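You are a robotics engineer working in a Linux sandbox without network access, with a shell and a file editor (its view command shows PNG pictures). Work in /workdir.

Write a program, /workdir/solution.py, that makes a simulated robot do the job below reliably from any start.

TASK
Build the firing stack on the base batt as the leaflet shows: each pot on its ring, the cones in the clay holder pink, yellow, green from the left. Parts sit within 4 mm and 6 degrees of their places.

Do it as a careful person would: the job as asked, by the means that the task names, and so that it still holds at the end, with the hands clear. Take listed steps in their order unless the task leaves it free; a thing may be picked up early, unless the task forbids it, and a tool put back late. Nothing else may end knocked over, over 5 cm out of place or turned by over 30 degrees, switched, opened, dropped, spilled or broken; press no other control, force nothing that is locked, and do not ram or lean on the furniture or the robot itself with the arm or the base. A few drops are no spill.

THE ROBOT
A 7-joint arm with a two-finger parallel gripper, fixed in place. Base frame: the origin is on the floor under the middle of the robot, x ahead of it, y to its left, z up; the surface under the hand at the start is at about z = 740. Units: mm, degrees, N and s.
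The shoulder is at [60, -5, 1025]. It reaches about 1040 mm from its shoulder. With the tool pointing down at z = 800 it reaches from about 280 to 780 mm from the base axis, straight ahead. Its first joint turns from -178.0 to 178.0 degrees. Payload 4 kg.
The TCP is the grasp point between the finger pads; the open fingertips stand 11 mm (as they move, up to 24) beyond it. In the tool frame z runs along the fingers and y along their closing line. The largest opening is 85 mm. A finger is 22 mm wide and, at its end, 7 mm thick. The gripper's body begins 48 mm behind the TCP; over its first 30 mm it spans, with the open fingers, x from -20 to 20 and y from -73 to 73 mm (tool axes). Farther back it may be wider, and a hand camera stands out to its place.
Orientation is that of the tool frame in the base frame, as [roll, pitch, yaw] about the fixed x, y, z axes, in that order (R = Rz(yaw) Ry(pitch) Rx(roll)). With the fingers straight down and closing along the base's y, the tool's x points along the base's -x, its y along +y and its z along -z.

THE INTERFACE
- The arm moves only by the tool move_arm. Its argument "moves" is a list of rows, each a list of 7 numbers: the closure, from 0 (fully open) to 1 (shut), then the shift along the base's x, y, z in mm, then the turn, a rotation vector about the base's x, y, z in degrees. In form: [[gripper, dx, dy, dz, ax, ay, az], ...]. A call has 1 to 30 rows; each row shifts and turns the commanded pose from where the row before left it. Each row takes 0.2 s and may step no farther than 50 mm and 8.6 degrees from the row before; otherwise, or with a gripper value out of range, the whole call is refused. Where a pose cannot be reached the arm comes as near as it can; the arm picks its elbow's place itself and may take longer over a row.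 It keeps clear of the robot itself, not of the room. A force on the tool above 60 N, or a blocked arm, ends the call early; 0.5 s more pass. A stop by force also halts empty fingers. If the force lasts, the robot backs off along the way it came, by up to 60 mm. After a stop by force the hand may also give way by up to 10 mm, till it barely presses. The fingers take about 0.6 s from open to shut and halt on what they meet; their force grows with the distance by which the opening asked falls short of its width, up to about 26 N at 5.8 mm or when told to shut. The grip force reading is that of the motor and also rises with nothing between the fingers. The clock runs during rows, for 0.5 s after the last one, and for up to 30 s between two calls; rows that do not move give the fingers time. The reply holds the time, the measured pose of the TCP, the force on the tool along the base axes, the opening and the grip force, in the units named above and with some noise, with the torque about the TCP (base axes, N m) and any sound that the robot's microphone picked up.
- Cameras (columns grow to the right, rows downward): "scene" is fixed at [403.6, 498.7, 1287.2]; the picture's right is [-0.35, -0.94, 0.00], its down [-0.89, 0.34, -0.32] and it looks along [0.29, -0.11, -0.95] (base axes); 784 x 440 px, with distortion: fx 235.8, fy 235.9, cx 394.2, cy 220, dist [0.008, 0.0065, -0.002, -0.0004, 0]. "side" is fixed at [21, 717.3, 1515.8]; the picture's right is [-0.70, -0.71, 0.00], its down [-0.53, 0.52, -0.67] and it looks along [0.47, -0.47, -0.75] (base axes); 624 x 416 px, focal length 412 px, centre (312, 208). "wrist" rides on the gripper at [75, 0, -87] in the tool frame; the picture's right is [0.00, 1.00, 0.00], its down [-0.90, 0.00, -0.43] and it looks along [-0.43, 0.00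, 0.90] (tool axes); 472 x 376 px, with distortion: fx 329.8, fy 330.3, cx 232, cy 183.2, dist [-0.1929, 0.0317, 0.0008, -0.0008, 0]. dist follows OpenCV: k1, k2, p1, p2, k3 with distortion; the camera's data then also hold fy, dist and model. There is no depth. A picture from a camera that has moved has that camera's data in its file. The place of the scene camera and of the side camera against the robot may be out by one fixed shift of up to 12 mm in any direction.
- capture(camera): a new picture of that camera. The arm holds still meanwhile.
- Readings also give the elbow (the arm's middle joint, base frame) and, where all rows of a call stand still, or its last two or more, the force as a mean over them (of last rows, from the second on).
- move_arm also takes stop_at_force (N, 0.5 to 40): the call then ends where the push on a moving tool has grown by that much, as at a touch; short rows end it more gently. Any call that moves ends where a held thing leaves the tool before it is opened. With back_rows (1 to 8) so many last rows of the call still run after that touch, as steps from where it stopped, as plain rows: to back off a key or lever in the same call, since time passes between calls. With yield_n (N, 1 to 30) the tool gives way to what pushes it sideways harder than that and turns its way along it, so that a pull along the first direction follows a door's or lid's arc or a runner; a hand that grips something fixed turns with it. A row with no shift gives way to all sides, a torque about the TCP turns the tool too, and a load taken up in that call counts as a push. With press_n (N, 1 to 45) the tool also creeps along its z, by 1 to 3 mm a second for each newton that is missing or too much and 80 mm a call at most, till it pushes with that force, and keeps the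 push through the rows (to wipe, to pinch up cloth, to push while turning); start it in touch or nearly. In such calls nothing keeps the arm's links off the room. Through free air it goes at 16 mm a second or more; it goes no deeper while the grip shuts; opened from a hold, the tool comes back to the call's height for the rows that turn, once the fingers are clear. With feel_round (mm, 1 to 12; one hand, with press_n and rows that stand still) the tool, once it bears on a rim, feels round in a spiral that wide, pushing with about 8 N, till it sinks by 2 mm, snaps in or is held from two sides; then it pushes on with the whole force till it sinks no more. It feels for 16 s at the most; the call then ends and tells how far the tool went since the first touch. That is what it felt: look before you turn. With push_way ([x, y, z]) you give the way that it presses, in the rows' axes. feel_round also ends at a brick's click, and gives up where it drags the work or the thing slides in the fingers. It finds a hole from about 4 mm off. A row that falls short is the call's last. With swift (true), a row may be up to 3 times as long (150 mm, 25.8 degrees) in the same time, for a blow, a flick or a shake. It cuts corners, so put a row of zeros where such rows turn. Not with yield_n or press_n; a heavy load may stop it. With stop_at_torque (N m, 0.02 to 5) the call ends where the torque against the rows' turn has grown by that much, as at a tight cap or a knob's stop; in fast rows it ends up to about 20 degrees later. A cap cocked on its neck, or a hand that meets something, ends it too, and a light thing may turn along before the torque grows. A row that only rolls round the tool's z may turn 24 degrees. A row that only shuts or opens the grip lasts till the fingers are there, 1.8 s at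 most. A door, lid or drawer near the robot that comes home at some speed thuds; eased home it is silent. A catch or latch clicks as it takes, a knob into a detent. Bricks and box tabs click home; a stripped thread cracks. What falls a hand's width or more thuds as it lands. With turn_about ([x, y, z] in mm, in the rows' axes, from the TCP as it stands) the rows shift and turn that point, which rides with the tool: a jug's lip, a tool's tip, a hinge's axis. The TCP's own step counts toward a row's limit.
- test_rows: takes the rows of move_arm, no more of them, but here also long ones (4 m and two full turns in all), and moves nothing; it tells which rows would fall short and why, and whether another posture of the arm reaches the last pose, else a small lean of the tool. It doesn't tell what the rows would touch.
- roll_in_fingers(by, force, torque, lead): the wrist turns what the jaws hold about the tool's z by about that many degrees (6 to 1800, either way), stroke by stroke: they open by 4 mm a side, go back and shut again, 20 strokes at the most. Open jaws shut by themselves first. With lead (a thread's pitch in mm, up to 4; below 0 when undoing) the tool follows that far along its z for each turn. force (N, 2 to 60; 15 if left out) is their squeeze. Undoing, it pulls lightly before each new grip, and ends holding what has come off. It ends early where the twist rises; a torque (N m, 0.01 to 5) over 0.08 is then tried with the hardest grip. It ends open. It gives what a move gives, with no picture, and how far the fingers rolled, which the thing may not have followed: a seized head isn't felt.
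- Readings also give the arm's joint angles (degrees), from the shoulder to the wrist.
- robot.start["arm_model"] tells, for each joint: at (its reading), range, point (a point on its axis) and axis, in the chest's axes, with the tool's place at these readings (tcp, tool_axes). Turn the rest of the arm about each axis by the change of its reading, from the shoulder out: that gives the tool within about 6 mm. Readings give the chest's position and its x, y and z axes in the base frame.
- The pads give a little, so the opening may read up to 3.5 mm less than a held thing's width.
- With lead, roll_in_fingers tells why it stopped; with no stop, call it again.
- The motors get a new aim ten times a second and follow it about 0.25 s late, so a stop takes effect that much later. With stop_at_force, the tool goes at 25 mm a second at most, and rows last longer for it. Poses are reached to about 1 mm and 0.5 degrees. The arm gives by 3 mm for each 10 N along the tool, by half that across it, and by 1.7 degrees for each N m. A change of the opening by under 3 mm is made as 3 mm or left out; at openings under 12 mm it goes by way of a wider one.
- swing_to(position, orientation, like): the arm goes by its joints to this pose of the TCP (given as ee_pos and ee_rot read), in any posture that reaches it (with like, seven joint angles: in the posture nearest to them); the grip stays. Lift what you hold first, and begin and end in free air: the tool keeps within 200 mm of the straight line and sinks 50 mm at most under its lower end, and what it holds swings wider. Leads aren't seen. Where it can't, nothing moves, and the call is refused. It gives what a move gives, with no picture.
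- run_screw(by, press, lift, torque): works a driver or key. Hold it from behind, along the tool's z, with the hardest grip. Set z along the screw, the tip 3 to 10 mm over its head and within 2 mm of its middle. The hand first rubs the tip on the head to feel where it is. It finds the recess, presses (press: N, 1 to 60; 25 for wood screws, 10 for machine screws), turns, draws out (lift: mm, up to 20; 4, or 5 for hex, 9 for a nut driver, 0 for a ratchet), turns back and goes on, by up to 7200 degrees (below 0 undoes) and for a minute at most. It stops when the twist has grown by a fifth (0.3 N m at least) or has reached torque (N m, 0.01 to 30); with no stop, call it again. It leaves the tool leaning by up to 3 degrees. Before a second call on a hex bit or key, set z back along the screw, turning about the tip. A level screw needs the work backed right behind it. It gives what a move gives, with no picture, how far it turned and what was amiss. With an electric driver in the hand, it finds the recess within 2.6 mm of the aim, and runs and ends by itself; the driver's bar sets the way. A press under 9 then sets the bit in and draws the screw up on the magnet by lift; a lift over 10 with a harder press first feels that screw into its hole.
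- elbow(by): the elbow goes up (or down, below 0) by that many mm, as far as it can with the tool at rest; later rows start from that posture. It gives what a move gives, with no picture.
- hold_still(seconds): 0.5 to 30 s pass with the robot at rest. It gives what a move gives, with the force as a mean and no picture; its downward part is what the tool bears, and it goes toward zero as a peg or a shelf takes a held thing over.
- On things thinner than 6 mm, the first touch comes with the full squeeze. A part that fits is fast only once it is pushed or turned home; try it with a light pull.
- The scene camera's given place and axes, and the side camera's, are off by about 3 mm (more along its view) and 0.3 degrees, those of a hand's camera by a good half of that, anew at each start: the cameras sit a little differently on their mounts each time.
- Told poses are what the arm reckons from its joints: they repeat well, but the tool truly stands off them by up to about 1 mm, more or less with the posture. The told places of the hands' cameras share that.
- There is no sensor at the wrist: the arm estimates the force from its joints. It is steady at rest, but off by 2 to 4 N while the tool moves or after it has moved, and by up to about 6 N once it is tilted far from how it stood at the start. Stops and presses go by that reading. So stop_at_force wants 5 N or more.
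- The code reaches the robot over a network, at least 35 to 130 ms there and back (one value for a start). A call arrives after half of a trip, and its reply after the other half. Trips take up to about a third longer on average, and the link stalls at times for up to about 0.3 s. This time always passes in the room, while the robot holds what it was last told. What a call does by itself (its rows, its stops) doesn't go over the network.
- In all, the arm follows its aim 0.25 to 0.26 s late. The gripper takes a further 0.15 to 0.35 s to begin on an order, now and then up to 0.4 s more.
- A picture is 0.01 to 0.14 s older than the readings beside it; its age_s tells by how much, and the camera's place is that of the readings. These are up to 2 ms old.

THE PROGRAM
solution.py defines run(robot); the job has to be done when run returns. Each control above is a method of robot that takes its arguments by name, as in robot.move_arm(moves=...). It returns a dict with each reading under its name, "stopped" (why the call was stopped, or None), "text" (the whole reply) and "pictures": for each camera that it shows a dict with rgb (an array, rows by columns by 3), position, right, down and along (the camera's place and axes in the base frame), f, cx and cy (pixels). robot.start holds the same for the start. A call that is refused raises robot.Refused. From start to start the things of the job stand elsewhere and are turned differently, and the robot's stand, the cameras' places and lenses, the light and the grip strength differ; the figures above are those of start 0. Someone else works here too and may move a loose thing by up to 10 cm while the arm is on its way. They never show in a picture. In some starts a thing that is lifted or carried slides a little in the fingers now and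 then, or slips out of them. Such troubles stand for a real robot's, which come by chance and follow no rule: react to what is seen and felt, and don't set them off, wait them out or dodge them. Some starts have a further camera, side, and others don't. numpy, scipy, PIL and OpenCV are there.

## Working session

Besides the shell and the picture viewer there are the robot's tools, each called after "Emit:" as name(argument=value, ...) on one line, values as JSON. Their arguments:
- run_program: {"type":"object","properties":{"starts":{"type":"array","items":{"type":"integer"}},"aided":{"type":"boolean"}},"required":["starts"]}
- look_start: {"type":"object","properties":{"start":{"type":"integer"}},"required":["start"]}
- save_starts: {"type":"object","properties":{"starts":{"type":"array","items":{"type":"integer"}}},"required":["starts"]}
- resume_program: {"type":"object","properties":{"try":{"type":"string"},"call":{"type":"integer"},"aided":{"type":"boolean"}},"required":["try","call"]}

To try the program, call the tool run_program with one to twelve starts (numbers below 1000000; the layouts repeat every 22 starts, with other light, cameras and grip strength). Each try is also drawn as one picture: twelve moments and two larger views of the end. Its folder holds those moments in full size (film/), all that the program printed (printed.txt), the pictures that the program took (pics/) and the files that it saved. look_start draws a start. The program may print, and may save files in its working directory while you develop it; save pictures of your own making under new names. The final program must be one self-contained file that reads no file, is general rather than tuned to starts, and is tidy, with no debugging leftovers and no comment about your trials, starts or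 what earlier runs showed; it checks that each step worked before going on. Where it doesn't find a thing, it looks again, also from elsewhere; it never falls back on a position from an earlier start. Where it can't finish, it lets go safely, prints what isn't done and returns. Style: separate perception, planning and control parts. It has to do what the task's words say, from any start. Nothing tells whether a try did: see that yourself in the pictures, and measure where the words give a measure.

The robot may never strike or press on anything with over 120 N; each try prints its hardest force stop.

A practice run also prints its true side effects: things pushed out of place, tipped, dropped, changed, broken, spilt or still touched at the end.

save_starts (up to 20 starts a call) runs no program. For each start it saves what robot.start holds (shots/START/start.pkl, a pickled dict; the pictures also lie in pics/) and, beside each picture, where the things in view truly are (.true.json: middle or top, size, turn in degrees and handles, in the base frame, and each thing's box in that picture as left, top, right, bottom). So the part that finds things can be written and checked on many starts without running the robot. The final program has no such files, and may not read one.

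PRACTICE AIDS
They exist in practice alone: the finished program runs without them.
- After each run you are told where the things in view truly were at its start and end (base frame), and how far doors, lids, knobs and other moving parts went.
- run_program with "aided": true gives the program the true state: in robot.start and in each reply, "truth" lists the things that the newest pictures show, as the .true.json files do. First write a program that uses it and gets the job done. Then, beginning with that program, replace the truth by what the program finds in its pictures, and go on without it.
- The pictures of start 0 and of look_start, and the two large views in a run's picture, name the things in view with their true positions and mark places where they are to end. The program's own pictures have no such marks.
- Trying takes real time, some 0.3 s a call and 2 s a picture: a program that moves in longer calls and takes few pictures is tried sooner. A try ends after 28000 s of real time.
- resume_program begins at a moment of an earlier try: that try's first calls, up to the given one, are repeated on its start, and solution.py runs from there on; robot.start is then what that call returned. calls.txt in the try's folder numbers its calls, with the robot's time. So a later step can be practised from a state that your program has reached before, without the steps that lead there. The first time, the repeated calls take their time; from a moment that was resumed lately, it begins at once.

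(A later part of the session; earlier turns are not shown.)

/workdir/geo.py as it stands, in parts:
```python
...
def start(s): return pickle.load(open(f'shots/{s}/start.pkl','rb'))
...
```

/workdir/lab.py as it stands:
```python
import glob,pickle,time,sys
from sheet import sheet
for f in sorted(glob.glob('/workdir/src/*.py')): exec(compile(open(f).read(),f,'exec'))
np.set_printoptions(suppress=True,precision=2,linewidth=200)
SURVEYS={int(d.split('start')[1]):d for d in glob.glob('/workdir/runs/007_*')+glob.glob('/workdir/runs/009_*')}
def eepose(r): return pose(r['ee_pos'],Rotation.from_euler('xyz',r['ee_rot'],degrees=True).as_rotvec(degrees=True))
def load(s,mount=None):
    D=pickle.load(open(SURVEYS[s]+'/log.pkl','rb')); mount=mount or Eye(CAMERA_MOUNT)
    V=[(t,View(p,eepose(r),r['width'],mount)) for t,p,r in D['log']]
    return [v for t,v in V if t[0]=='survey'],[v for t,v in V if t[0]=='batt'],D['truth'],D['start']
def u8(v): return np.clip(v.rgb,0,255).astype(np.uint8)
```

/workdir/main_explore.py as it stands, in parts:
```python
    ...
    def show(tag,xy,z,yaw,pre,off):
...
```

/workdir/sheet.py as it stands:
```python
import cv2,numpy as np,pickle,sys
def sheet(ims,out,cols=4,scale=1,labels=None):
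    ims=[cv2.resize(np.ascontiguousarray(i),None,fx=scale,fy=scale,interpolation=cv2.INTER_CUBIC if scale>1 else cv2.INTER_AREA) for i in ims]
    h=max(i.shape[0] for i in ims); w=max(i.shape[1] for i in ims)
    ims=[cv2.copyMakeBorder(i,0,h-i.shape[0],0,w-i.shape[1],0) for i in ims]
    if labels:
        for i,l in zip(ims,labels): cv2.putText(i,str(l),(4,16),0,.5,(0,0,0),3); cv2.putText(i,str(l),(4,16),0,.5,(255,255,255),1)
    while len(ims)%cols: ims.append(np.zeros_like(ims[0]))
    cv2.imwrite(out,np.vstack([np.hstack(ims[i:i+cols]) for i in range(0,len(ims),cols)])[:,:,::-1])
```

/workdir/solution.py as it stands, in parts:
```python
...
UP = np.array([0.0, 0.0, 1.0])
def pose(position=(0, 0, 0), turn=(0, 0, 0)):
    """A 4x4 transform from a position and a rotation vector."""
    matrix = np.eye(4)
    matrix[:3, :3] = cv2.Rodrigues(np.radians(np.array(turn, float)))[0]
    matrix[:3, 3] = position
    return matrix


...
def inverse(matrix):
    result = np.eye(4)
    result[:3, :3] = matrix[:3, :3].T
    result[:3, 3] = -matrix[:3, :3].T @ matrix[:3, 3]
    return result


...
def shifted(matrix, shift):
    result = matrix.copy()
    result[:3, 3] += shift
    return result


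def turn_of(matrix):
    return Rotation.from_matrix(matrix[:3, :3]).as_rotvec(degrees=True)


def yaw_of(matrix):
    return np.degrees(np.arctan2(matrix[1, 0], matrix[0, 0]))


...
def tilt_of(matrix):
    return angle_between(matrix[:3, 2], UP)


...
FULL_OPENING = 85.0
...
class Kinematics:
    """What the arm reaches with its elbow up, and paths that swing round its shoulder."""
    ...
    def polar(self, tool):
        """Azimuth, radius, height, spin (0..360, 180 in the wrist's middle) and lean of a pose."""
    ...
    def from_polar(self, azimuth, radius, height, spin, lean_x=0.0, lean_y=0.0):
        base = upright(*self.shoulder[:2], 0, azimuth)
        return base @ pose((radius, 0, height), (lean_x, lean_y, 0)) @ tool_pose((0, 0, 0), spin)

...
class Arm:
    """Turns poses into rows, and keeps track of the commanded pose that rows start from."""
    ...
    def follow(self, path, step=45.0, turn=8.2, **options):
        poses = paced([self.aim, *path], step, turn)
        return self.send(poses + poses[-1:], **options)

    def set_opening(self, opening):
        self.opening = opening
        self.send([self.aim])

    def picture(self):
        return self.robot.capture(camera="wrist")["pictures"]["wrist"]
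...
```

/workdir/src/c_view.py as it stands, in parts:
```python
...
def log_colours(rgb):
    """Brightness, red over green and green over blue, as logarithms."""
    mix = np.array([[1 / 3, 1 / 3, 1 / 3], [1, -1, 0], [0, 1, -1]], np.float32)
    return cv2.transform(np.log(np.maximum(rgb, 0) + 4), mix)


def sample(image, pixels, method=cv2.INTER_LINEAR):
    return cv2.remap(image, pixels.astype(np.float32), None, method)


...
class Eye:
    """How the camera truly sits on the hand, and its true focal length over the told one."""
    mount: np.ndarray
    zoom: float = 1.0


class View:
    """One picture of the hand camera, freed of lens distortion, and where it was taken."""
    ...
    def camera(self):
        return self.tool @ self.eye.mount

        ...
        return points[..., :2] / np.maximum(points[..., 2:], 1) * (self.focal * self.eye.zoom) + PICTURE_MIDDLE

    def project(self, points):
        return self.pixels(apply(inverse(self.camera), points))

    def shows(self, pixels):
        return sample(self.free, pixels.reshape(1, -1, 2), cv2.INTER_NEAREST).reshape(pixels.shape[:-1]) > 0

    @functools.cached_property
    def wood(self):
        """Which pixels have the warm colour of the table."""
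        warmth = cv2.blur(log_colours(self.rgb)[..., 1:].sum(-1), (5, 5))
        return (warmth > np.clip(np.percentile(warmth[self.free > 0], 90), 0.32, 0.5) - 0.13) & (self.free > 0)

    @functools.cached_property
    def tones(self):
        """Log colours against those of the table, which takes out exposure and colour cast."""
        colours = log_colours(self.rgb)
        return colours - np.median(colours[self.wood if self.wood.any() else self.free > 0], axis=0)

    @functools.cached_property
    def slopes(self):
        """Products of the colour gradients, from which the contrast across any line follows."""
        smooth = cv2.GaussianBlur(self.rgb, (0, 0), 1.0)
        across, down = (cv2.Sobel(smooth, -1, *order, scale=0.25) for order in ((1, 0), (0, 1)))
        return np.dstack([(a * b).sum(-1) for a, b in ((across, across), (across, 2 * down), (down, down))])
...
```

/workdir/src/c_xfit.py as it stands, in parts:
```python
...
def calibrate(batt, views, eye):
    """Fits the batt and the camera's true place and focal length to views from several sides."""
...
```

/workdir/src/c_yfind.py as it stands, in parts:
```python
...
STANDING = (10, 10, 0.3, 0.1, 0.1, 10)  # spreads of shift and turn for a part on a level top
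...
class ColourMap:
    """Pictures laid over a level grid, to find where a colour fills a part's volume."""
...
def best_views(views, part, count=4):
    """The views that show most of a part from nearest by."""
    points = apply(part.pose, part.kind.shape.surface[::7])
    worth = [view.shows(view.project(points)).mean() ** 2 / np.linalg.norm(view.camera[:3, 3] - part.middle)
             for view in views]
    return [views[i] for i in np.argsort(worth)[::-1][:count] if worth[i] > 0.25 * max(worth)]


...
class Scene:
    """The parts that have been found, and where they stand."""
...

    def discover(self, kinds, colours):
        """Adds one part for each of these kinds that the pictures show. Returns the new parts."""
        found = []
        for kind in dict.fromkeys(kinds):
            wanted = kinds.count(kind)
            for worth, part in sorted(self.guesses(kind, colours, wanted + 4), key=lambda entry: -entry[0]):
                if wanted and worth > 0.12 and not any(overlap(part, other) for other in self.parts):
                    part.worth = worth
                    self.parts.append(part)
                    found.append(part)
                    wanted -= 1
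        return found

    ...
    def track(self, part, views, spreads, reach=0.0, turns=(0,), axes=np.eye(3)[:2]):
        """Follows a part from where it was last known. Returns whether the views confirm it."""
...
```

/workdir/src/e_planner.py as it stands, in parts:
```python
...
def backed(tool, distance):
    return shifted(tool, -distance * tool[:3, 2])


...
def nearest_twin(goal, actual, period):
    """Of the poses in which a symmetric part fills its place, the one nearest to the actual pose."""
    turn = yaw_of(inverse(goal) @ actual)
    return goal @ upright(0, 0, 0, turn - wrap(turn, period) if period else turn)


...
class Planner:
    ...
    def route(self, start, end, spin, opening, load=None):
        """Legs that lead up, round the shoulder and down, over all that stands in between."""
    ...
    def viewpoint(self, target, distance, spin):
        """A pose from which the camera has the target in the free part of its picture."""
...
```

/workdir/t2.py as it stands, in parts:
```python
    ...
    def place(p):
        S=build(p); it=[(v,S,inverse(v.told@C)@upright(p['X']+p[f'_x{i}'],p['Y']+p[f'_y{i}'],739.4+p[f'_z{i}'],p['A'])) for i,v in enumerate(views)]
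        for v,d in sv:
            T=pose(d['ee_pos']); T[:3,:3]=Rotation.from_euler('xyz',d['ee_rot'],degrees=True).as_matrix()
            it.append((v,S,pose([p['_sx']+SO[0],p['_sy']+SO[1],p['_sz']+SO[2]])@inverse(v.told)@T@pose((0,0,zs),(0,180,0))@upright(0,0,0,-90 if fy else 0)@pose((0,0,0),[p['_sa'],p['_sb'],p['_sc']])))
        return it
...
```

```bash
cd /workdir && python3 - <<'EOF'
s=open('src/c_view.py').read()
s=s.replace('''    """How the camera truly sits on the hand, and its true focal length over the told one."""
    mount: np.ndarray
    zoom: float = 1.0
''','''    """What is learnt about the hand camera: its place, focal length and colour cast."""
    mount: np.ndarray
    zoom: float = 1.0
    table_warmth: float = 0.3
''')
a=s.index("    @functools.cached_property\n    def wood"); b=s.index("    @functools.cached_property\n    def tones")
s=s[:a]+'''    @functools.cached_property
    def warmth(self):
        return cv2.blur(log_colours(self.rgb)[..., 1:].sum(-1), (5, 5)) * self.free

    @property
    def wood(self):
        """Which pixels have the colour of the table."""
        return np.abs(self.warmth - self.eye.table_warmth) < 0.12

'''+s[b:]
open('src/c_view.py','w').write(s)
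s=open('src/c_yfind.py').read()
s=s.replace('''    def discover(self''','''    def learn_table(self, views):
        """Takes the table's colour from views that show much of it."""
        warmth = max(np.percentile(view.warmth[view.free > 0], 80) for view in views)
        self.eye.table_warmth = float(np.clip(warmth, 0.28, 0.55))

    def table_share(self, view, points):
        """How many of these points of the table's plane lie on the table."""
        return float(sample(view.wood.astype(np.float32), view.project(points)[None]).mean())

    def discover(self''')
open('src/c_yfind.py','w').write(s)
s=open('lab.py').read()
s=s.replace("    return [v for t,v in V if","    S=Scene(); S.eye=mount; S.learn_table([v for t,v in V[:2]])\n    return [v for t,v in V if")
open('lab.py','w').write(s)
EOF
cat > src/g_builder.py <<'EOF'
# ======================================================================================
# Control: building the stack
# ======================================================================================

SWEEP_RADIUS, SWEEP_HEIGHT, SWEEP_STEP = 540.0, 350.0, 22.0
TOUCH = 6.0                                     # N
KNOWN_BASE = (1.5, 1.5, 0.3, 0.1, 0.1, 1.5)     # spreads of shift and turn
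IN_HAND = (1.0, 1.0, 0.6, 1.5, 1.5, 3.0)
SET_DOWN = (3.0, 3.0, 1.5, 1.0, 1.0, 5.0)
NUDGES = [(0, 0), (0, 0), (0.9, 0), (-0.9, 0), (0, 0.9), (0, -0.9)]


class Setback(Exception):
    """A try at a step failed; the step may be tried again."""


class Builder:
    def __init__(self, robot):
        self.arm = Arm(robot)
        self.kinematics = Kinematics(robot.start)
        self.scene = Scene()
        self.planner = Planner(self.kinematics, self.scene)
        self.placed = {}
        self.load, self.grip = None, None

    # ---- moving and looking

    def travel(self, tool):
        arm = self.arm
        return arm.follow(*self.planner.route(arm.aim, tool, arm.spin, max(arm.opening, arm.width), self.load))

    def look(self):
        if self.load:
            self.load.pose = self.arm.tool @ inverse(self.grip)
        return View(self.arm.picture(), self.arm.tool, self.arm.width, self.scene.eye)

    def look_at(self, target, distance, spins):
        """Views of a place from several sides."""
        self.arm.opening = FULL_OPENING
        views = []
        for spin in sorted(spins, reverse=self.arm.spin > 180):
            self.travel(self.planner.viewpoint(target, distance, spin))
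            views.append(self.look())
        return views

    def sweep(self):
        """Views of the whole table: the hand swings along it, there and back, looking ahead."""
        self.arm.opening = FULL_OPENING
        azimuth = home = self.kinematics.polar(self.arm.tool)[0]
        way, views = (1 if self.arm.spin < 180 else -1), []
        for turns in range(3):
            while turns < 2 or (home - azimuth) * way > SWEEP_STEP / 2:
                self.travel(self.kinematics.from_polar(azimuth, SWEEP_RADIUS, self.scene.table + SWEEP_HEIGHT, 180 - 90 * way))
                views.append(self.look())
                self.scene.learn_table(views)
                ahead = np.array([self.kinematics.from_polar(azimuth + way * angle, radius, self.scene.table, 0)[:3, 3]
                                  for angle in (14, 18, 22, 26) for radius in range(400, 800, 25)])
                following = azimuth + way * SWEEP_STEP
                if self.scene.table_share(views[-1], ahead) < 0.25 or abs(following - home) > 135 or abs(following) > 160:
                    break
                azimuth = following
            way = -way
        return views

    def survey(self):
        """Finds the batt, calibrates the camera on it, then finds all other parts."""
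        scene, views = self.scene, self.sweep()
        middle = np.mean([view.camera[:3, 3] for view in views], axis=0)
        scene.parts[:] = [part for part in scene.discover([SHELF, SHELF, BATT], ColourMap(views, middle, 700, 2.5))
                          if part.kind is BATT]
        if not scene.parts:
            raise Setback("the batt was not found")
        batt = self.placed["batt"] = scene.parts[0]
        close = self.look_at(batt.middle, 240, (85, 180, 275))
        calibrate(batt, close + best_views(views, batt), scene.eye)
        scene.table = batt.pose[2, 3]
        scene.discover([kind for kind in INVENTORY if kind is not BATT], ColourMap(views + close, batt.middle, 680, 2.5))

    def find_again(self, part):
        """Looks for a part round the place where it was last seen, then over the whole table."""
        scene = self.scene
        scene.parts.remove(part)
        spot = np.append(part.pose[:2, 3], scene.table)
        found = scene.discover([part.kind], ColourMap(self.look_at(spot, 360, (120, 240)), spot, 260, 2.0))
        found = found or scene.discover([part.kind], ColourMap(self.sweep(), self.placed["batt"].middle, 700, 2.5))
        if not found:
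            raise Setback(f"the {part.kind.name} was not found")
        part.pose = found[0].pose
        scene.parts[scene.parts.index(found[0])] = part

    # ---- taking a part

    def approach(self, part, goal):
        """Brings the open hand before the part, where it has just been seen. Returns the grasp."""
        turns = {0: (0,), 120: range(-50, 61, 10)}.get(part.kind.period, (-3, 0, 3))
        for _ in range(5):
            grasp = self.planner.grasp(part, goal)
            if grasp is None:
                return None
            self.arm.opening = grasp.opening
            self.travel(backed(part.pose @ grasp.grip, APPROACH))
            view, expected = self.look(), part.pose
            if not self.scene.track(part, [view], STANDING, 7, turns):
                self.find_again(part)
            elif np.linalg.norm(part.pose[:3, 3] - expected[:3, 3]) < 4 and abs(yaw_of(inverse(expected) @ part.pose)) < 6:
                return grasp
        raise Setback(f"the {part.kind.name} does not stay in place")

    def take(self, part, grasp):
        arm, tool = self.arm, part.pose @ grasp.grip
        reached = arm.follow([backed(tool, APPROACH - 15)], [tool], step=8, stop_at_force=TOUCH + 2)
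        if reached:
            arm.set_opening(0)
        if not reached or abs(arm.width - part.kind.grip_width + 1) > 4.5:
            self.let_go(grasp.opening)
            raise Setback(f"the fingers missed the {part.kind.name}")
        self.scene.track(part, [self.look()], (2, 2, 0.2, 0.7, 0.7, 5), 3)
        self.load, self.grip = part, inverse(part.pose) @ arm.tool
        arm.follow([shifted(arm.aim, LIFT * UP)], step=14)
        self.check_load()

    def check_load(self):
        part = self.load
        part.pose = self.arm.tool @ inverse(self.grip)
        if self.arm.width < part.kind.grip_width - 9:
            self.load = None
            self.find_again(part)
            raise Setback(f"the {part.kind.name} slipped out of the fingers")

    def let_go(self, opening):
        arm, self.load = self.arm, None
        arm.set_opening(opening)
        arm.follow([backed(arm.aim, APPROACH)], step=20)

    # ---- setting it down

    def goal_of(self, step):
        return self.placed[step.base].pose @ pose(step.place)

    def tool_for(self, step, height):
        """The tool's pose that holds the load upright, this high over its place."""
        goal = nearest_twin(self.goal_of(step), self.load.pose, step.kind.period)
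        return shifted(goal, height * UP) @ self.grip

    def sight(self, step):
        """Measures the load in the fingers and the part that it goes on, in the same picture."""
        self.check_load()
        view, load = self.look(), self.load
        self.scene.track(load, [view], IN_HAND)
        if load.support < 0.5:
            self.scene.track(load, [view], np.array(IN_HAND) * 4, 12, range(-15, 16, 5), view.tool[:3, [2, 0]].T)
        self.grip = inverse(load.pose) @ view.tool
        self.scene.track(self.placed[step.base], [view], KNOWN_BASE, 3)

    def seat(self, step):
        """Lowers the load until it bears, and tries again where it stops on a rim."""
        arm = self.arm
        self.sight(step)
        for nudge in NUDGES:
            for _ in range(3):
                arm.follow([self.tool_for(step, step.entry + 4)], step=10)
                self.sight(step)
                if np.linalg.norm((self.tool_for(step, 0) - arm.tool)[:2, 3]) < 1.5:
                    break
            over, under = (shifted(self.tool_for(step, height), (*nudge, 0)) for height in (step.entry + 2, -5))
            arm.follow([over], [under], step=2, stop_at_force=TOUCH)
            self.check_load()
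            if self.load.pose[2, 3] - self.goal_of(step)[2, 3] < max(step.entry / 2, 3):
                return True
            arm.follow([shifted(arm.aim, 5 * UP)])
        return False

    def sits_right(self, step, part):
        goal = nearest_twin(self.goal_of(step), part.pose, step.kind.period)
        error = inverse(goal) @ part.pose
        return np.linalg.norm(error[:2, 3]) < 2.5 and abs(error[2, 3]) < 3.5 and np.linalg.norm(turn_of(error)) < 5

    def build(self, step, part):
        grasp = self.approach(part, self.goal_of(step))
        if grasp is None:
            raise Setback(f"no grasp suits the {part.kind.name}")
        self.take(part, grasp)
        self.travel(shifted(grasp.goal, (step.entry + LIFT) * UP) @ self.grip)
        self.seat(step)
        self.let_go(self.arm.width + RELEASE_PLAY)
        view = self.look()
        self.scene.track(self.placed[step.base], [view], KNOWN_BASE)
        if not self.scene.track(part, [view], SET_DOWN, 3) or not self.sits_right(step, part):
            raise Setback(f"the {step.name} does not sit right")
        self.placed[step.name] = part

    def spare(self, kind):
        parts = [part for part in self.scene.parts if part.kind is kind and part not in self.placed.values()]
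        if not parts:
            raise Setback(f"no {kind.name} was found")
        return parts[0]

    def run(self):
        self.survey()
        for step in STEPS:
            part = self.spare(step.kind)
            for _ in range(4):
                try:
                    self.build(step, part)
                    break
                except Setback as setback:
                    print(f"{step.name}: {setback}")
            else:
                raise Setback(f"{step.name} and all later steps")
        self.look_at(self.placed["top shelf"].middle, 330, (180,))


def run(robot):
    try:
        Builder(robot).run()
        print("The stack is built.")
    except Setback as setback:
        print(f"Not done: {setback}")
EOF
cat > devtail.py <<'EOF'


# ---------------- development logging (not part of the final program)
import pickle as _pk, sys as _sys, traceback as _tb
_LOG = dict(views=[], tracks=[], moves=[], notes=[]); _B = []
_print = print
def _note(*a):
    _LOG['notes'].append(f"{_B[0].arm.reading['t']:6.1f} v{len(_LOG['views'])-1:<3d} " + ' '.join(map(str, a)))
def print(*a):
    _note('##', *a); _print(f"[{_B[0].arm.reading['t']:.0f}s]", *a)
def _f(a, n=1): return '(' + ' '.join(f'{x:.{n}f}' for x in np.ravel(a)) + ')'
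_vi = View.__init__
def _vinit(self, picture, tool, opening, eye):
    _vi(self, picture, tool, opening, eye); self.index = len(_LOG['views'])
    _LOG['views'].append(dict(picture=picture, tool=tool, opening=opening, eye=(eye.mount, eye.zoom, eye.table_warmth), truth=_LOG.get('truth'), by=_sys._getframe(2).f_code.co_name,
                              parts=[(p.kind.name, p.pose) for p in _B[0].scene.parts], t=_B[0].arm.reading['t']))
View.__init__ = _vinit
def _pic(self):
    o = self.robot.capture(camera='wrist'); _LOG['truth'] = o.get('truth'); return o['pictures']['wrist']
Arm.picture = _pic
_tr = Scene.track
def _track(self, part, views, spreads, *a, **k):
    p0 = part.pose; ok = _tr(self, part, views, spreads, *a, **k); D = inverse(p0) @ part.pose; by = _sys._getframe(1).f_code.co_name
    _LOG['tracks'].append(dict(view=views[0].index, kind=part.kind.name, before=p0, after=part.pose, ok=ok, support=part.support, by=by, spreads=spreads, parts=[(p.kind.name, p.pose) for p in self.parts if p is not part]))
    _note('  track', by, part.kind.name, 'ok' if ok else 'LOST', f's{part.support:.2f} c{getattr(part, "tint", 0):.2f} d', _f(part.pose[:3, 3] - p0[:3, 3]), _f(turn_of(D)))
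    return ok
Scene.track = _track
_sd = Arm.send
def _send(self, poses, **o):
    ok = _sd(self, poses, **o); r = self.reading
    _LOG['moves'].append(dict(target=poses[-1], tool=self.tool, ok=ok, reading={k: v for k, v in r.items() if k not in ('pictures', 'truth')}, options=o, n=len(poses)))
    heard = [l for l in r['text'].split('\n') if 'sound' in l or 'heard' in l]
    if not ok or heard: _note('  move', 'ok' if ok else 'STOP', str(r['stopped'])[:70], 'left', _f(poses[-1][:3, 3] - self.tool[:3, 3]), 'F', _f(r['ft_force']), 'w', r['width'], heard or '', 'q', _f(r['joint angles'], 0) if not r['stopped'] else '')
    return ok
Arm.send = _send
def _wrap(name, show):
    f = getattr(Builder, name)
    def g(self, *a, **k):
        r = f(self, *a, **k); _note(name, show(self, r, *a)); return r
    setattr(Builder, name, g)
def _err(b, step, part):
    e = inverse(nearest_twin(b.goal_of(step), part.pose, step.kind.period)) @ part.pose; return step.name + ' ' + _f(e[:3, 3]) + _f(turn_of(e))
_wrap('survey', lambda b, r: f"{len(b.scene.parts)} table {b.scene.table:.1f} zoom {b.scene.eye.zoom:.4f} weak {[(p.kind.name, round(p.worth, 2)) for p in sorted(b.scene.parts, key=lambda p: p.worth)[:3]]}")
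_wrap('take', lambda b, r, part, g: f"{part.kind.name} w {b.arm.width} cost {g.cost:.1f} lean {180 - tilt_of(g.grip):.0f} polar {_f(b.kinematics.polar(b.arm.tool)[:4], 0)} q {_f(b.arm.reading['joint angles'], 0)}")
_wrap('seat', lambda b, r, step, *a: f"{r} {_err(b, step, b.load)}")
_wrap('sits_right', lambda b, r, step, part: f"{r} {_err(b, step, part)}")
_wrap('find_again', lambda b, r, part, *a: f"{part.kind.name} {_f(part.pose[:3, 3])} tilt {tilt_of(part.pose):.0f}")
_bi = Builder.__init__
def _binit(self, robot): _bi(self, robot); _B[:] = [self]
Builder.__init__ = _binit
_run = run
def run(robot):
    try:
        _run(robot)
    except Exception:
        _print(_tb.format_exc()[-900:]); _note(_tb.format_exc()); raise
    finally:
        _LOG['start'] = {k: v for k, v in robot.start.items() if k != 'pictures'}; _LOG['placed'] = {n: p.pose for n, p in _B[0].placed.items()}
        _pk.dump(_LOG, open('log.pkl', 'wb')); open('notes.txt', 'w').write('\n'.join(_LOG['notes']) + '\n')
EOF
cat > build.sh <<'EOF'
#!/bin/bash
cd /workdir; python3 - "$1" <<'PY'
import glob,sys
s='\n\n'.join(open(f).read().rstrip('\n')+'\n' for f in sorted(glob.glob('src/*.py')))
if sys.argv[1]!='final': s+=open('devtail.py').read()
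compile(s,'solution.py','exec'); open('solution.py','w').write(s); print(s.count('\n'),'lines')
PY
EOF
chmod +x build.sh; ./build.sh
```

```text
1332 lines
```

Emit:
run_program(starts=[0,1], aided=true)

```text
start 0: the program ran to its end; ended at 407 s after 258 calls; force stops 0; side effects: none; picture: runs/010_start0/film.png
truly, at the start (base frame, mm): base batt middle [454.0, 137.0, 752.0], turned -179.0 degrees; tall kiln prop middle [385.0, 250.0, 787.0], turned 96.0 degrees; tall kiln prop middle [399.0, 419.0, 787.0], turned 133.0 degrees; tall kiln prop middle [331.0, 327.0, 787.0], turned 175.0 degrees; short kiln prop middle [683.0, 128.0, 773.0], turned -43.0 degrees; short kiln prop middle [369.0, -25.0, 773.0], turned -177.0 degrees; short kiln prop middle [297.0, -84.0, 773.0], turned -41.0 degrees; slotted shelf middle [534.0, 516.0, 762.0], turned -86.0 degrees; slotted shelf middle [565.0, -55.0, 762.0], turned -90.0 degrees; cone holder middle [598.0, 121.0, 747.0], turned -87.0 degrees; firing cone middle [654.0, 77.0, 769.0], turned -97.0 degrees; firing cone middle [565.0, 361.0, 769.0], turned -67.0 degrees; firing cone middle [706.0, 244.0, 769.0], turned 117.0 degrees; salt jar middle [451.0, 286.0, 761.0], turned -160.0 degrees; salt jar lid middle [326.0, 456.0, 753.0], turned -148.0 degrees; bud vase middle [406.0, -101.0, 773.0], turned 12.0 degrees
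truly, at the end (base frame, mm): base batt middle [455.0, 137.0, 752.0], turned -179.0 degrees; tall kiln prop middle [370.0, 193.0, 803.0], turned 97.0 degrees; tall kiln prop middle [536.0, 195.0, 803.0], turned 103.0 degrees; tall kiln prop middle [455.0, 78.0, 803.0], turned 131.0 degrees; short kiln prop middle [683.0, 128.0, 773.0], turned -43.0 degrees; short kiln prop middle [369.0, -25.0, 773.0], turned -177.0 degrees; short kiln prop middle [297.0, -84.0, 773.0], turned -41.0 degrees; slotted shelf middle [534.0, 516.0, 762.0], turned -86.0 degrees; slotted shelf middle [456.0, 137.0, 838.0], turned -179.0 degrees; cone holder middle [454.0, 186.0, 763.0], turned -179.0 degrees; firing cone middle [487.0, 190.0, 790.0], turned -59.0 degrees; firing cone middle [457.0, 190.0, 790.0], turned -59.0 degrees; firing cone middle [425.0, 186.0, 790.0], turned -179.0 degrees; salt jar middle [521.0, 114.0, 777.0], turned 170.0 degrees; salt jar lid middle [520.0, 114.0, 804.0], turned 168.0 degrees; bud vase middle [389.0, 111.0, 789.0], turned 43.0 degrees
[354s] cup: the cup does not sit right
[372s] cup: the cup does not sit right
[390s] cup: the cup does not sit right
[407s] cup: the cup does not sit right
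[407s] Not done: cup and all later steps

start 1: the program ran to its end; ended at 546 s after 334 calls; force stops 0; side effects: none; picture: runs/010_start1/film.png
truly, at the start (base frame, mm): base batt middle [229.0, -507.0, 752.0], turned 170.0 degrees; tall kiln prop middle [442.0, -457.0, 787.0], turned 65.0 degrees; tall kiln prop middle [229.0, -354.0, 787.0], turned 24.0 degrees; tall kiln prop middle [279.0, -368.0, 787.0], turned 81.0 degrees; short kiln prop middle [406.0, -353.0, 773.0], turned -2.0 degrees; short kiln prop middle [-49.0, -387.0, 773.0], turned 56.0 degrees; short kiln prop middle [174.0, -360.0, 773.0], turned -17.0 degrees; slotted shelf middle [505.0, -615.0, 762.0], turned 180.0 degrees; slotted shelf middle [-5.0, -639.0, 762.0], turned 175.0 degrees; cone holder middle [177.0, -648.0, 747.0], turned 178.0 degrees; firing cone middle [283.0, -668.0, 769.0], turned 172.0 degrees; firing cone middle [379.0, -421.0, 769.0], turned -81.0 degrees; firing cone middle [323.0, -673.0, 769.0], turned 172.0 degrees; salt jar middle [472.0, -384.0, 761.0], turned 140.0 degrees; salt jar lid middle [598.0, -443.0, 753.0], turned 141.0 degrees; bud vase middle [-52.0, -490.0, 773.0], turned -161.0 degrees
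truly, at the end (base frame, mm): base batt middle [229.0, -507.0, 752.0], turned 170.0 degrees; tall kiln prop middle [157.0, -437.0, 803.0], turned 39.0 degrees; tall kiln prop middle [320.0, -465.0, 803.0], turned 29.0 degrees; tall kiln prop middle [219.0, -564.0, 803.0], turned 71.0 degrees; short kiln prop middle [406.0, -353.0, 773.0], turned -2.0 degrees; short kiln prop middle [-49.0, -387.0, 773.0], turned 56.0 degrees; short kiln prop middle [174.0, -360.0, 773.0], turned -17.0 degrees; slotted shelf middle [505.0, -615.0, 762.0], turned 180.0 degrees; slotted shelf middle [229.0, -508.0, 838.0], turned 170.0 degrees; cone holder middle [238.0, -459.0, 763.0], turned 170.0 degrees; firing cone middle [267.0, -464.0, 790.0], turned 171.0 degrees; firing cone middle [241.0, -455.0, 790.0], turned -69.0 degrees; firing cone middle [212.0, -450.0, 790.0], turned -69.0 degrees; salt jar middle [291.0, -545.0, 777.0], turned 116.0 degrees; salt jar lid middle [290.0, -544.0, 804.0], turned 117.0 degrees; bud vase middle [159.0, -520.0, 789.0], turned -141.0 degrees
[394s] cup: the cup does not stay in place
[445s] cup: the cup does not stay in place
[496s] cup: the cup does not stay in place
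[546s] cup: the cup does not stay in place
[546s] Not done: cup and all later steps
```

```bash
cd /workdir; wc -l src/*; head -150 runs/010_start0/notes.txt | cut -c1-170 | grep -v "track sight batt" | sed 's/the force on the tool changed by as much as was aske//' | head -112
```

```text
  235 src/a_geometry.py
   38 src/b_hand.py
  112 src/b_parts.py
   94 src/c_view.py
  142 src/c_xfit.py
  133 src/c_yfind.py
   70 src/d_kinematics.py
  144 src/e_planner.py
   70 src/f_arm.py
  218 src/g_builder.py
 1256 total
  56.9 v16  survey 19 table 739.6 zoom 0.9941 weak [('vase', 0.2), ('batt', 0.3), ('cup', 0.35)]
  69.6 v17    track approach cone holder ok s0.96 c0.96 d (-0.0 -0.9 0.0) (0.0 -0.0 -0.0)
  75.2 v18    track take cone holder ok s0.87 c0.93 d (-0.0 0.3 -0.1) (0.0 -0.1 0.2)
  77.0 v18  take cone holder w 31.9 cost 4.4 lean 0 polar (13 552 796 260) q (-10 56 -44 81 42 60 50)
  81.0 v19    track sight cone holder ok s0.84 c0.84 d (-0.2 -0.0 -0.3) (0.0 -0.3 0.0)
  82.8 v20    track sight cone holder ok s0.82 c0.85 d (-0.1 -0.0 -0.2) (-0.0 -0.1 -0.0)
  85.2 v20    move STOP stopped in row 8:  left (0.1 -0.3 -5.3) F (-1.1 0.9 -0.2) w 31.9  q 
  85.2 v20  seat True holder (0.2 -0.3 0.3)(-0.0 -0.4 -0.0)
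  88.2 v21    track build batt ok s0.87 c0.49 d (0.1 0.1 0.2) (0.0 0.0 0.0)
  88.2 v21    track build cone holder ok s0.91 c0.97 d (0.4 0.3 -0.0) (-0.1 0.1 -0.0)
  88.2 v21  sits_right True holder (-0.0 -0.5 0.1)(-0.1 -0.3 -0.1)
  91.0 v22    track approach pink cone ok s0.89 c0.81 d (-1.0 -1.0 0.0) (0.0 0.0 0.5)
  96.4 v23    track take pink cone ok s0.71 c0.66 d (-0.7 -0.0 0.0) (-0.1 -0.1 -1.0)
  98.1 v23  take pink cone w 16.0 cost 0.1 lean 0 polar (7 596 815 225) q (-9 56 -35 69 32 64 25)
 100.3 v24    track sight pink cone ok s0.70 c0.92 d (0.0 0.2 0.0) (0.1 -0.1 0.0)
 100.3 v24    track sight cone holder ok s0.91 c0.89 d (0.4 -0.2 0.1) (0.0 0.0 -0.2)
 102.3 v25    track sight pink cone ok s0.87 c0.93 d (-0.0 0.1 0.1) (0.0 0.0 -0.1)
 102.3 v25    track sight cone holder ok s0.84 c0.88 d (0.1 -0.4 0.0) (0.0 0.0 0.0)
 105.7 v25    move STOP stopped in row 13: the force on the tool changed by as much as was ask left (0.0 0.6 -6.4) F (-0.6 1.0 -0.2) w 16.0  q 
 105.7 v25  seat True pink cone (-0.5 -0.5 1.4)(-0.3 -0.0 0.1)
 108.7 v26    track build cone holder ok s0.88 c0.90 d (0.3 0.3 -0.0) (0.0 0.0 0.1)
 108.7 v26    track build pink cone ok s0.72 c0.77 d (0.5 -0.0 0.1) (-0.2 0.1 -0.1)
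 108.7 v26  sits_right True pink cone (-0.7 -0.8 1.5)(-0.5 0.0 -0.2)
 112.1 v27    track approach yellow cone ok s0.77 c0.84 d (-1.2 -0.7 0.0) (0.0 -0.0 0.7)
 117.5 v28    track take yellow cone ok s0.56 c0.37 d (-0.0 -0.1 0.0) (-0.7 0.0 -0.4)
 119.2 v28  take yellow cone w 14.1 cost 1.0 lean 0 polar (36 618 823 168) q (24 56 -26 63 23 66 -26)
 122.9 v29    track sight yellow cone ok s0.61 c0.55 d (0.1 -0.0 0.1) (-0.1 -0.0 0.1)
 122.9 v29    track sight cone holder ok s0.85 c0.85 d (-0.4 0.2 0.0) (0.0 0.0 0.1)
 124.9 v30    track sight yellow cone ok s0.81 c0.55 d (0.1 0.1 0.1) (-0.0 -0.1 -0.7)
 124.9 v30    track sight cone holder ok s0.71 c0.65 d (-0.2 -0.3 0.0) (0.0 0.0 -0.0)
 128.4 v30    move STOP stopped in row 14: the force on the tool changed by as much as was ask left (-0.4 0.1 -5.9) F (-0.1 1.6 0.8) w 14.1  q 
 128.4 v30  seat True yellow cone (-0.0 -0.5 0.9)(-0.1 0.1 -0.1)
 131.4 v31    track build cone holder ok s0.83 c0.88 d (0.3 0.2 0.0) (0.0 0.0 -0.1)
 131.4 v31    track build yellow cone ok s0.64 c0.83 d (-0.0 0.3 0.8) (-0.1 -0.3 -1.2)
 131.4 v31  sits_right True yellow cone (-0.1 -0.1 1.7)(-0.2 -0.2 -1.2)
 134.7 v32    track approach green cone ok s0.89 c0.90 d (-1.7 0.3 0.0) (-0.0 -0.0 2.0)
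 139.8 v33    track take green cone ok s0.69 c0.39 d (0.3 -0.4 -0.0) (0.0 -0.0 1.1)
 141.6 v33  take green cone w 14.1 cost 1.7 lean 0 polar (21 692 822 127) q (18 66 -11 36 10 78 -57)
 145.8 v34    track sight green cone ok s0.60 c0.47 d (-0.1 0.1 0.0) (-0.1 -0.1 -0.1)
 145.8 v34    track sight cone holder ok s0.70 c0.73 d (0.0 -0.1 -0.0) (0.0 0.0 0.1)
 147.8 v35    track sight green cone ok s0.73 c0.48 d (0.2 0.1 -0.0) (-0.1 0.2 -0.5)
 147.8 v35    track sight cone holder ok s0.63 c0.61 d (0.3 0.1 0.1) (0.0 -0.0 -0.1)
 151.2 v35    move STOP stopped in row 13: the force on the tool changed by as much as was ask left (-0.4 0.3 -5.8) F (0.1 0.1 1.0) w 14.1  q 
 151.2 v35  seat True green cone (-0.3 0.2 0.8)(-0.1 -0.1 0.1)
 154.2 v36    track build cone holder ok s0.76 c0.78 d (0.4 0.2 0.0) (0.0 0.0 -0.0)
 154.2 v36    track build green cone ok s0.70 c0.73 d (-0.3 0.2 0.4) (0.3 0.0 -0.6)
 154.2 v36  sits_right True green cone (0.5 0.2 1.2)(0.2 -0.1 -0.5)
 156.4 v37    track approach jar ok s0.90 c0.92 d (-0.2 -0.4 0.0) (0.0 -0.0 0.0)
 162.2 v38    track take jar ok s0.59 c0.87 d (0.3 -0.1 -0.1) (0.2 -0.2 0.0)
 164.0 v38  take jar w 51.3 cost 0.0 lean 0 polar (36 485 802 174) q (20 44 -25 97 24 45 -27)
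 167.4 v39    track sight jar ok s0.75 c0.92 d (-0.3 0.1 -0.3) (-0.0 0.1 -0.0)
 169.2 v40    track sight jar ok s0.64 c0.93 d (0.0 -0.0 -0.0) (-0.0 -0.1 0.0)
 171.5 v40    move STOP stopped in row 8:  left (-0.8 -0.4 -6.2) F (-1.1 -0.6 -1.0) w 51.3  q 
 171.5 v40  seat True jar (0.5 0.7 1.2)(-0.1 -0.0 -0.0)
 174.5 v41    track build batt ok s0.86 c0.53 d (0.3 0.3 0.0) (-0.0 -0.0 -0.0)
 174.5 v41    track build jar ok s0.88 c0.96 d (-0.4 0.7 0.0) (0.4 -0.1 -0.0)
 174.5 v41  sits_right True jar (-0.3 0.6 1.2)(0.3 -0.2 0.0)
 177.3 v42    track approach vase ok s0.68 c0.94 d (0.1 0.0 0.2) (-0.0 -0.0 -0.1)
 182.9 v43    track take vase ok s0.60 c0.72 d (0.4 -0.9 0.2) (-0.1 -0.2 -0.0)
 184.6 v43  take vase w 50.2 cost 0.1 lean 0 polar (-16 361 811 181) q (-27 30 -14 121 14 31 -13)
 187.9 v44    track sight vase ok s0.69 c0.78 d (0.2 0.2 0.5) (0.1 0.1 0.0)
 189.8 v45    track sight vase ok s0.57 c0.82 d (0.0 -0.0 -0.1) (-0.0 -0.0 0.0)
 192.1 v45    move STOP stopped in row 7:  left (0.1 -0.1 -6.0) F (-0.4 -0.4 -0.8) w 50.2  q 
 192.1 v45  seat True vase (-0.1 0.1 1.0)(-0.0 0.2 0.0)
 195.1 v46    track build batt ok s0.83 c0.59 d (0.2 0.0 0.1) (0.0 0.0 0.0)
 195.1 v46    track build vase ok s0.77 c0.95 d (0.4 -0.1 0.3) (-0.0 -0.5 -0.0)
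 195.1 v46  sits_right True vase (0.0 -0.1 1.3)(-0.0 -0.3 -0.0)
 199.4 v47    track approach lid ok s0.68 c1.00 d (-0.8 0.1 0.0) (0.0 0.0 -0.0)
 204.7 v48    track take lid ok s0.54 c0.85 d (0.1 -0.4 0.1) (-0.1 0.3 -0.0)
 206.5 v48  take lid w 17.5 cost 1.3 lean 0 polar (60 528 806 150) q (45 47 -25 87 24 51 -49)
 210.9 v49    track sight lid ok s0.61 c0.80 d (0.3 -0.3 0.7) (0.2 -0.2 -0.0)
 210.9 v49    track sight jar ok s0.77 c0.95 d (-0.0 -0.4 0.0) (0.0 -0.0 -0.0)
 212.9 v50    track sight lid ok s0.63 c0.81 d (0.1 -0.0 0.2) (0.1 -0.0 -0.0)
 212.9 v50    track sight jar ok s0.69 c0.94 d (-0.2 0.4 0.0) (-0.0 0.0 0.0)
 215.9 v50    move STOP stopped in row 11: the force on the tool changed by as much as was ask left (0.1 -0.2 -5.1) F (0.2 0.6 0.3) w 17.5  q 
 215.9 v50  seat True lid (-0.1 -0.1 0.1)(-0.2 -0.2 -0.0)
 218.9 v51    track build jar ok s0.75 c0.92 d (0.7 0.4 0.0) (-0.0 -0.0 -0.0)
 218.9 v51    track build lid ok s0.66 c1.00 d (0.4 0.1 0.2) (0.2 0.0 0.0)
 218.9 v51  sits_right True lid (-0.1 -0.5 0.2)(0.0 -0.1 0.0)
 222.2 v52    track approach tall prop ok s0.84 c0.71 d (-0.5 -0.2 0.1) (0.0 -0.0 0.1)
 227.9 v53    track take tall prop ok s0.76 c0.48 d (0.5 -0.1 0.1) (0.3 -0.2 -0.0)
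 229.6 v53  take tall prop w 27.0 cost 0.0 lean 0 polar (51 539 843 174) q (34 46 -30 82 25 58 -25)
 232.9 v54    track sight tall prop ok s0.76 c0.46 d (-0.1 -0.0 0.1) (-0.1 0.0 -0.0)
 234.9 v55    track sight tall prop ok s0.78 c0.52 d (0.1 0.0 0.3) (-0.0 0.0 -0.0)
 238.1 v55    move STOP stopped in row 12: the force on the tool changed by as much as was ask left (-0.6 -0.6 -6.2) F (-0.2 1.1 0.6) w 27.0  q 
 238.1 v55  seat True left tall prop (0.0 0.6 1.2)(-0.1 0.1 0.0)
 241.0 v56    track build batt ok s0.84 c0.41 d (0.1 0.2 0.1) (0.0 -0.0 0.0)
 241.0 v56    track build tall prop ok s0.79 c0.77 d (0.2 0.2 0.7) (0.3 -0.3 -0.0)
 241.0 v56  sits_right True left tall prop (0.1 0.5 1.8)(0.2 -0.2 0.0)
 243.4 v57    track approach tall prop ok s0.84 c0.64 d (-0.1 -0.2 0.1) (0.0 0.0 0.3)
 249.0 v58    track take tall prop ok s0.75 c0.44 d (0.4 0.0 0.0) (0.3 -0.1 0.0)
 250.8 v58  take tall prop w 27.0 cost 0.0 lean 0 polar (38 410 843 188) q (15 34 -32 110 25 44 -15)
 252.6 v59    track sight tall prop ok s0.71 c0.35 d (-0.1 -0.1 0.1) (-0.1 0.1 0.0)
 254.6 v60    track sight tall prop ok s0.72 c0.39 d (0.1 0.1 -0.0) (0.1 -0.0 -0.0)
 257.7 v60    move STOP stopped in row 12: the force on the tool changed by as much as was ask left (0.3 -0.1 -6.1) F (0.1 1.1 -0.1) w 27.0  q 
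 257.7 v60  seat True right tall prop (-0.4 0.3 1.1)(0.1 0.1 -0.0)
 260.7 v61    track build batt ok s0.86 c0.31 d (0.1 -0.2 0.1) (0.0 0.0 -0.1)
 260.7 v61    track build tall prop ok s0.86 c0.66 d (-0.1 0.1 0.2) (0.0 -0.2 -0.0)
 260.7 v61  sits_right True right tall prop (-0.7 0.5 1.3)(0.2 -0.1 0.0)
 263.5 v62    track approach tall prop ok s0.82 c0.68 d (-0.1 0.4 0.1) (0.0 0.0 0.0)
 269.3 v63    track take tall prop ok s0.77 c0.47 d (0.1 -0.2 0.0) (0.2 -0.3 -0.0)
 271.0 v63  take tall prop w 27.0 cost 0.0 lean 0 polar (50 425 842 175) q (29 35 -31 107 24 45 -28)
 274.9 v64    track sight tall prop ok s0.77 c0.66 d (-0.1 0.0 0.2) (-0.0 0.1 -0.0)
 276.7 v65    track sight tall prop ok s0.70 c0.67 d (0.0 0.0 -0.0) (0.0 -0.0 -0.0)
 279.9 v65    move STOP stopped in row 12: the force on the tool changed by as much as was ask left (0.4 0.0 -5.3) F (-0.2 0.4 0.1) w 27.0  q 
 279.9 v65  seat True back tall prop (-0.2 -0.7 0.3)(-0.3 -0.1 -0.0)
 282.9 v66    track build batt ok s0.82 c0.38 d (0.1 0.1 0.0) (0.0 0.0 -0.0)
 282.9 v66    track build tall prop ok s0.82 c0.77 d (0.5 -0.1 0.8) (0.5 0.1 -0.0)
 282.9 v66  sits_right True back tall prop (0.3 -0.4 1.0)(0.2 0.0 -0.0)
 285.9 v67    track approach shelf ok s0.87 c0.57 d (-0.0 0.1 0.1) (-0.1 0.0 -0.0)
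 291.2 v68    track take shelf ok s0.75 c0.48 d (-0.2 -0.3 -0.2) (-0.3 -0.0 0.1)
 293.0 v68  take shelf w 20.1 cost 0.3 lean 0 polar (-6 509 808 186) q (-16 44 -16 92 14 47 -6)
```

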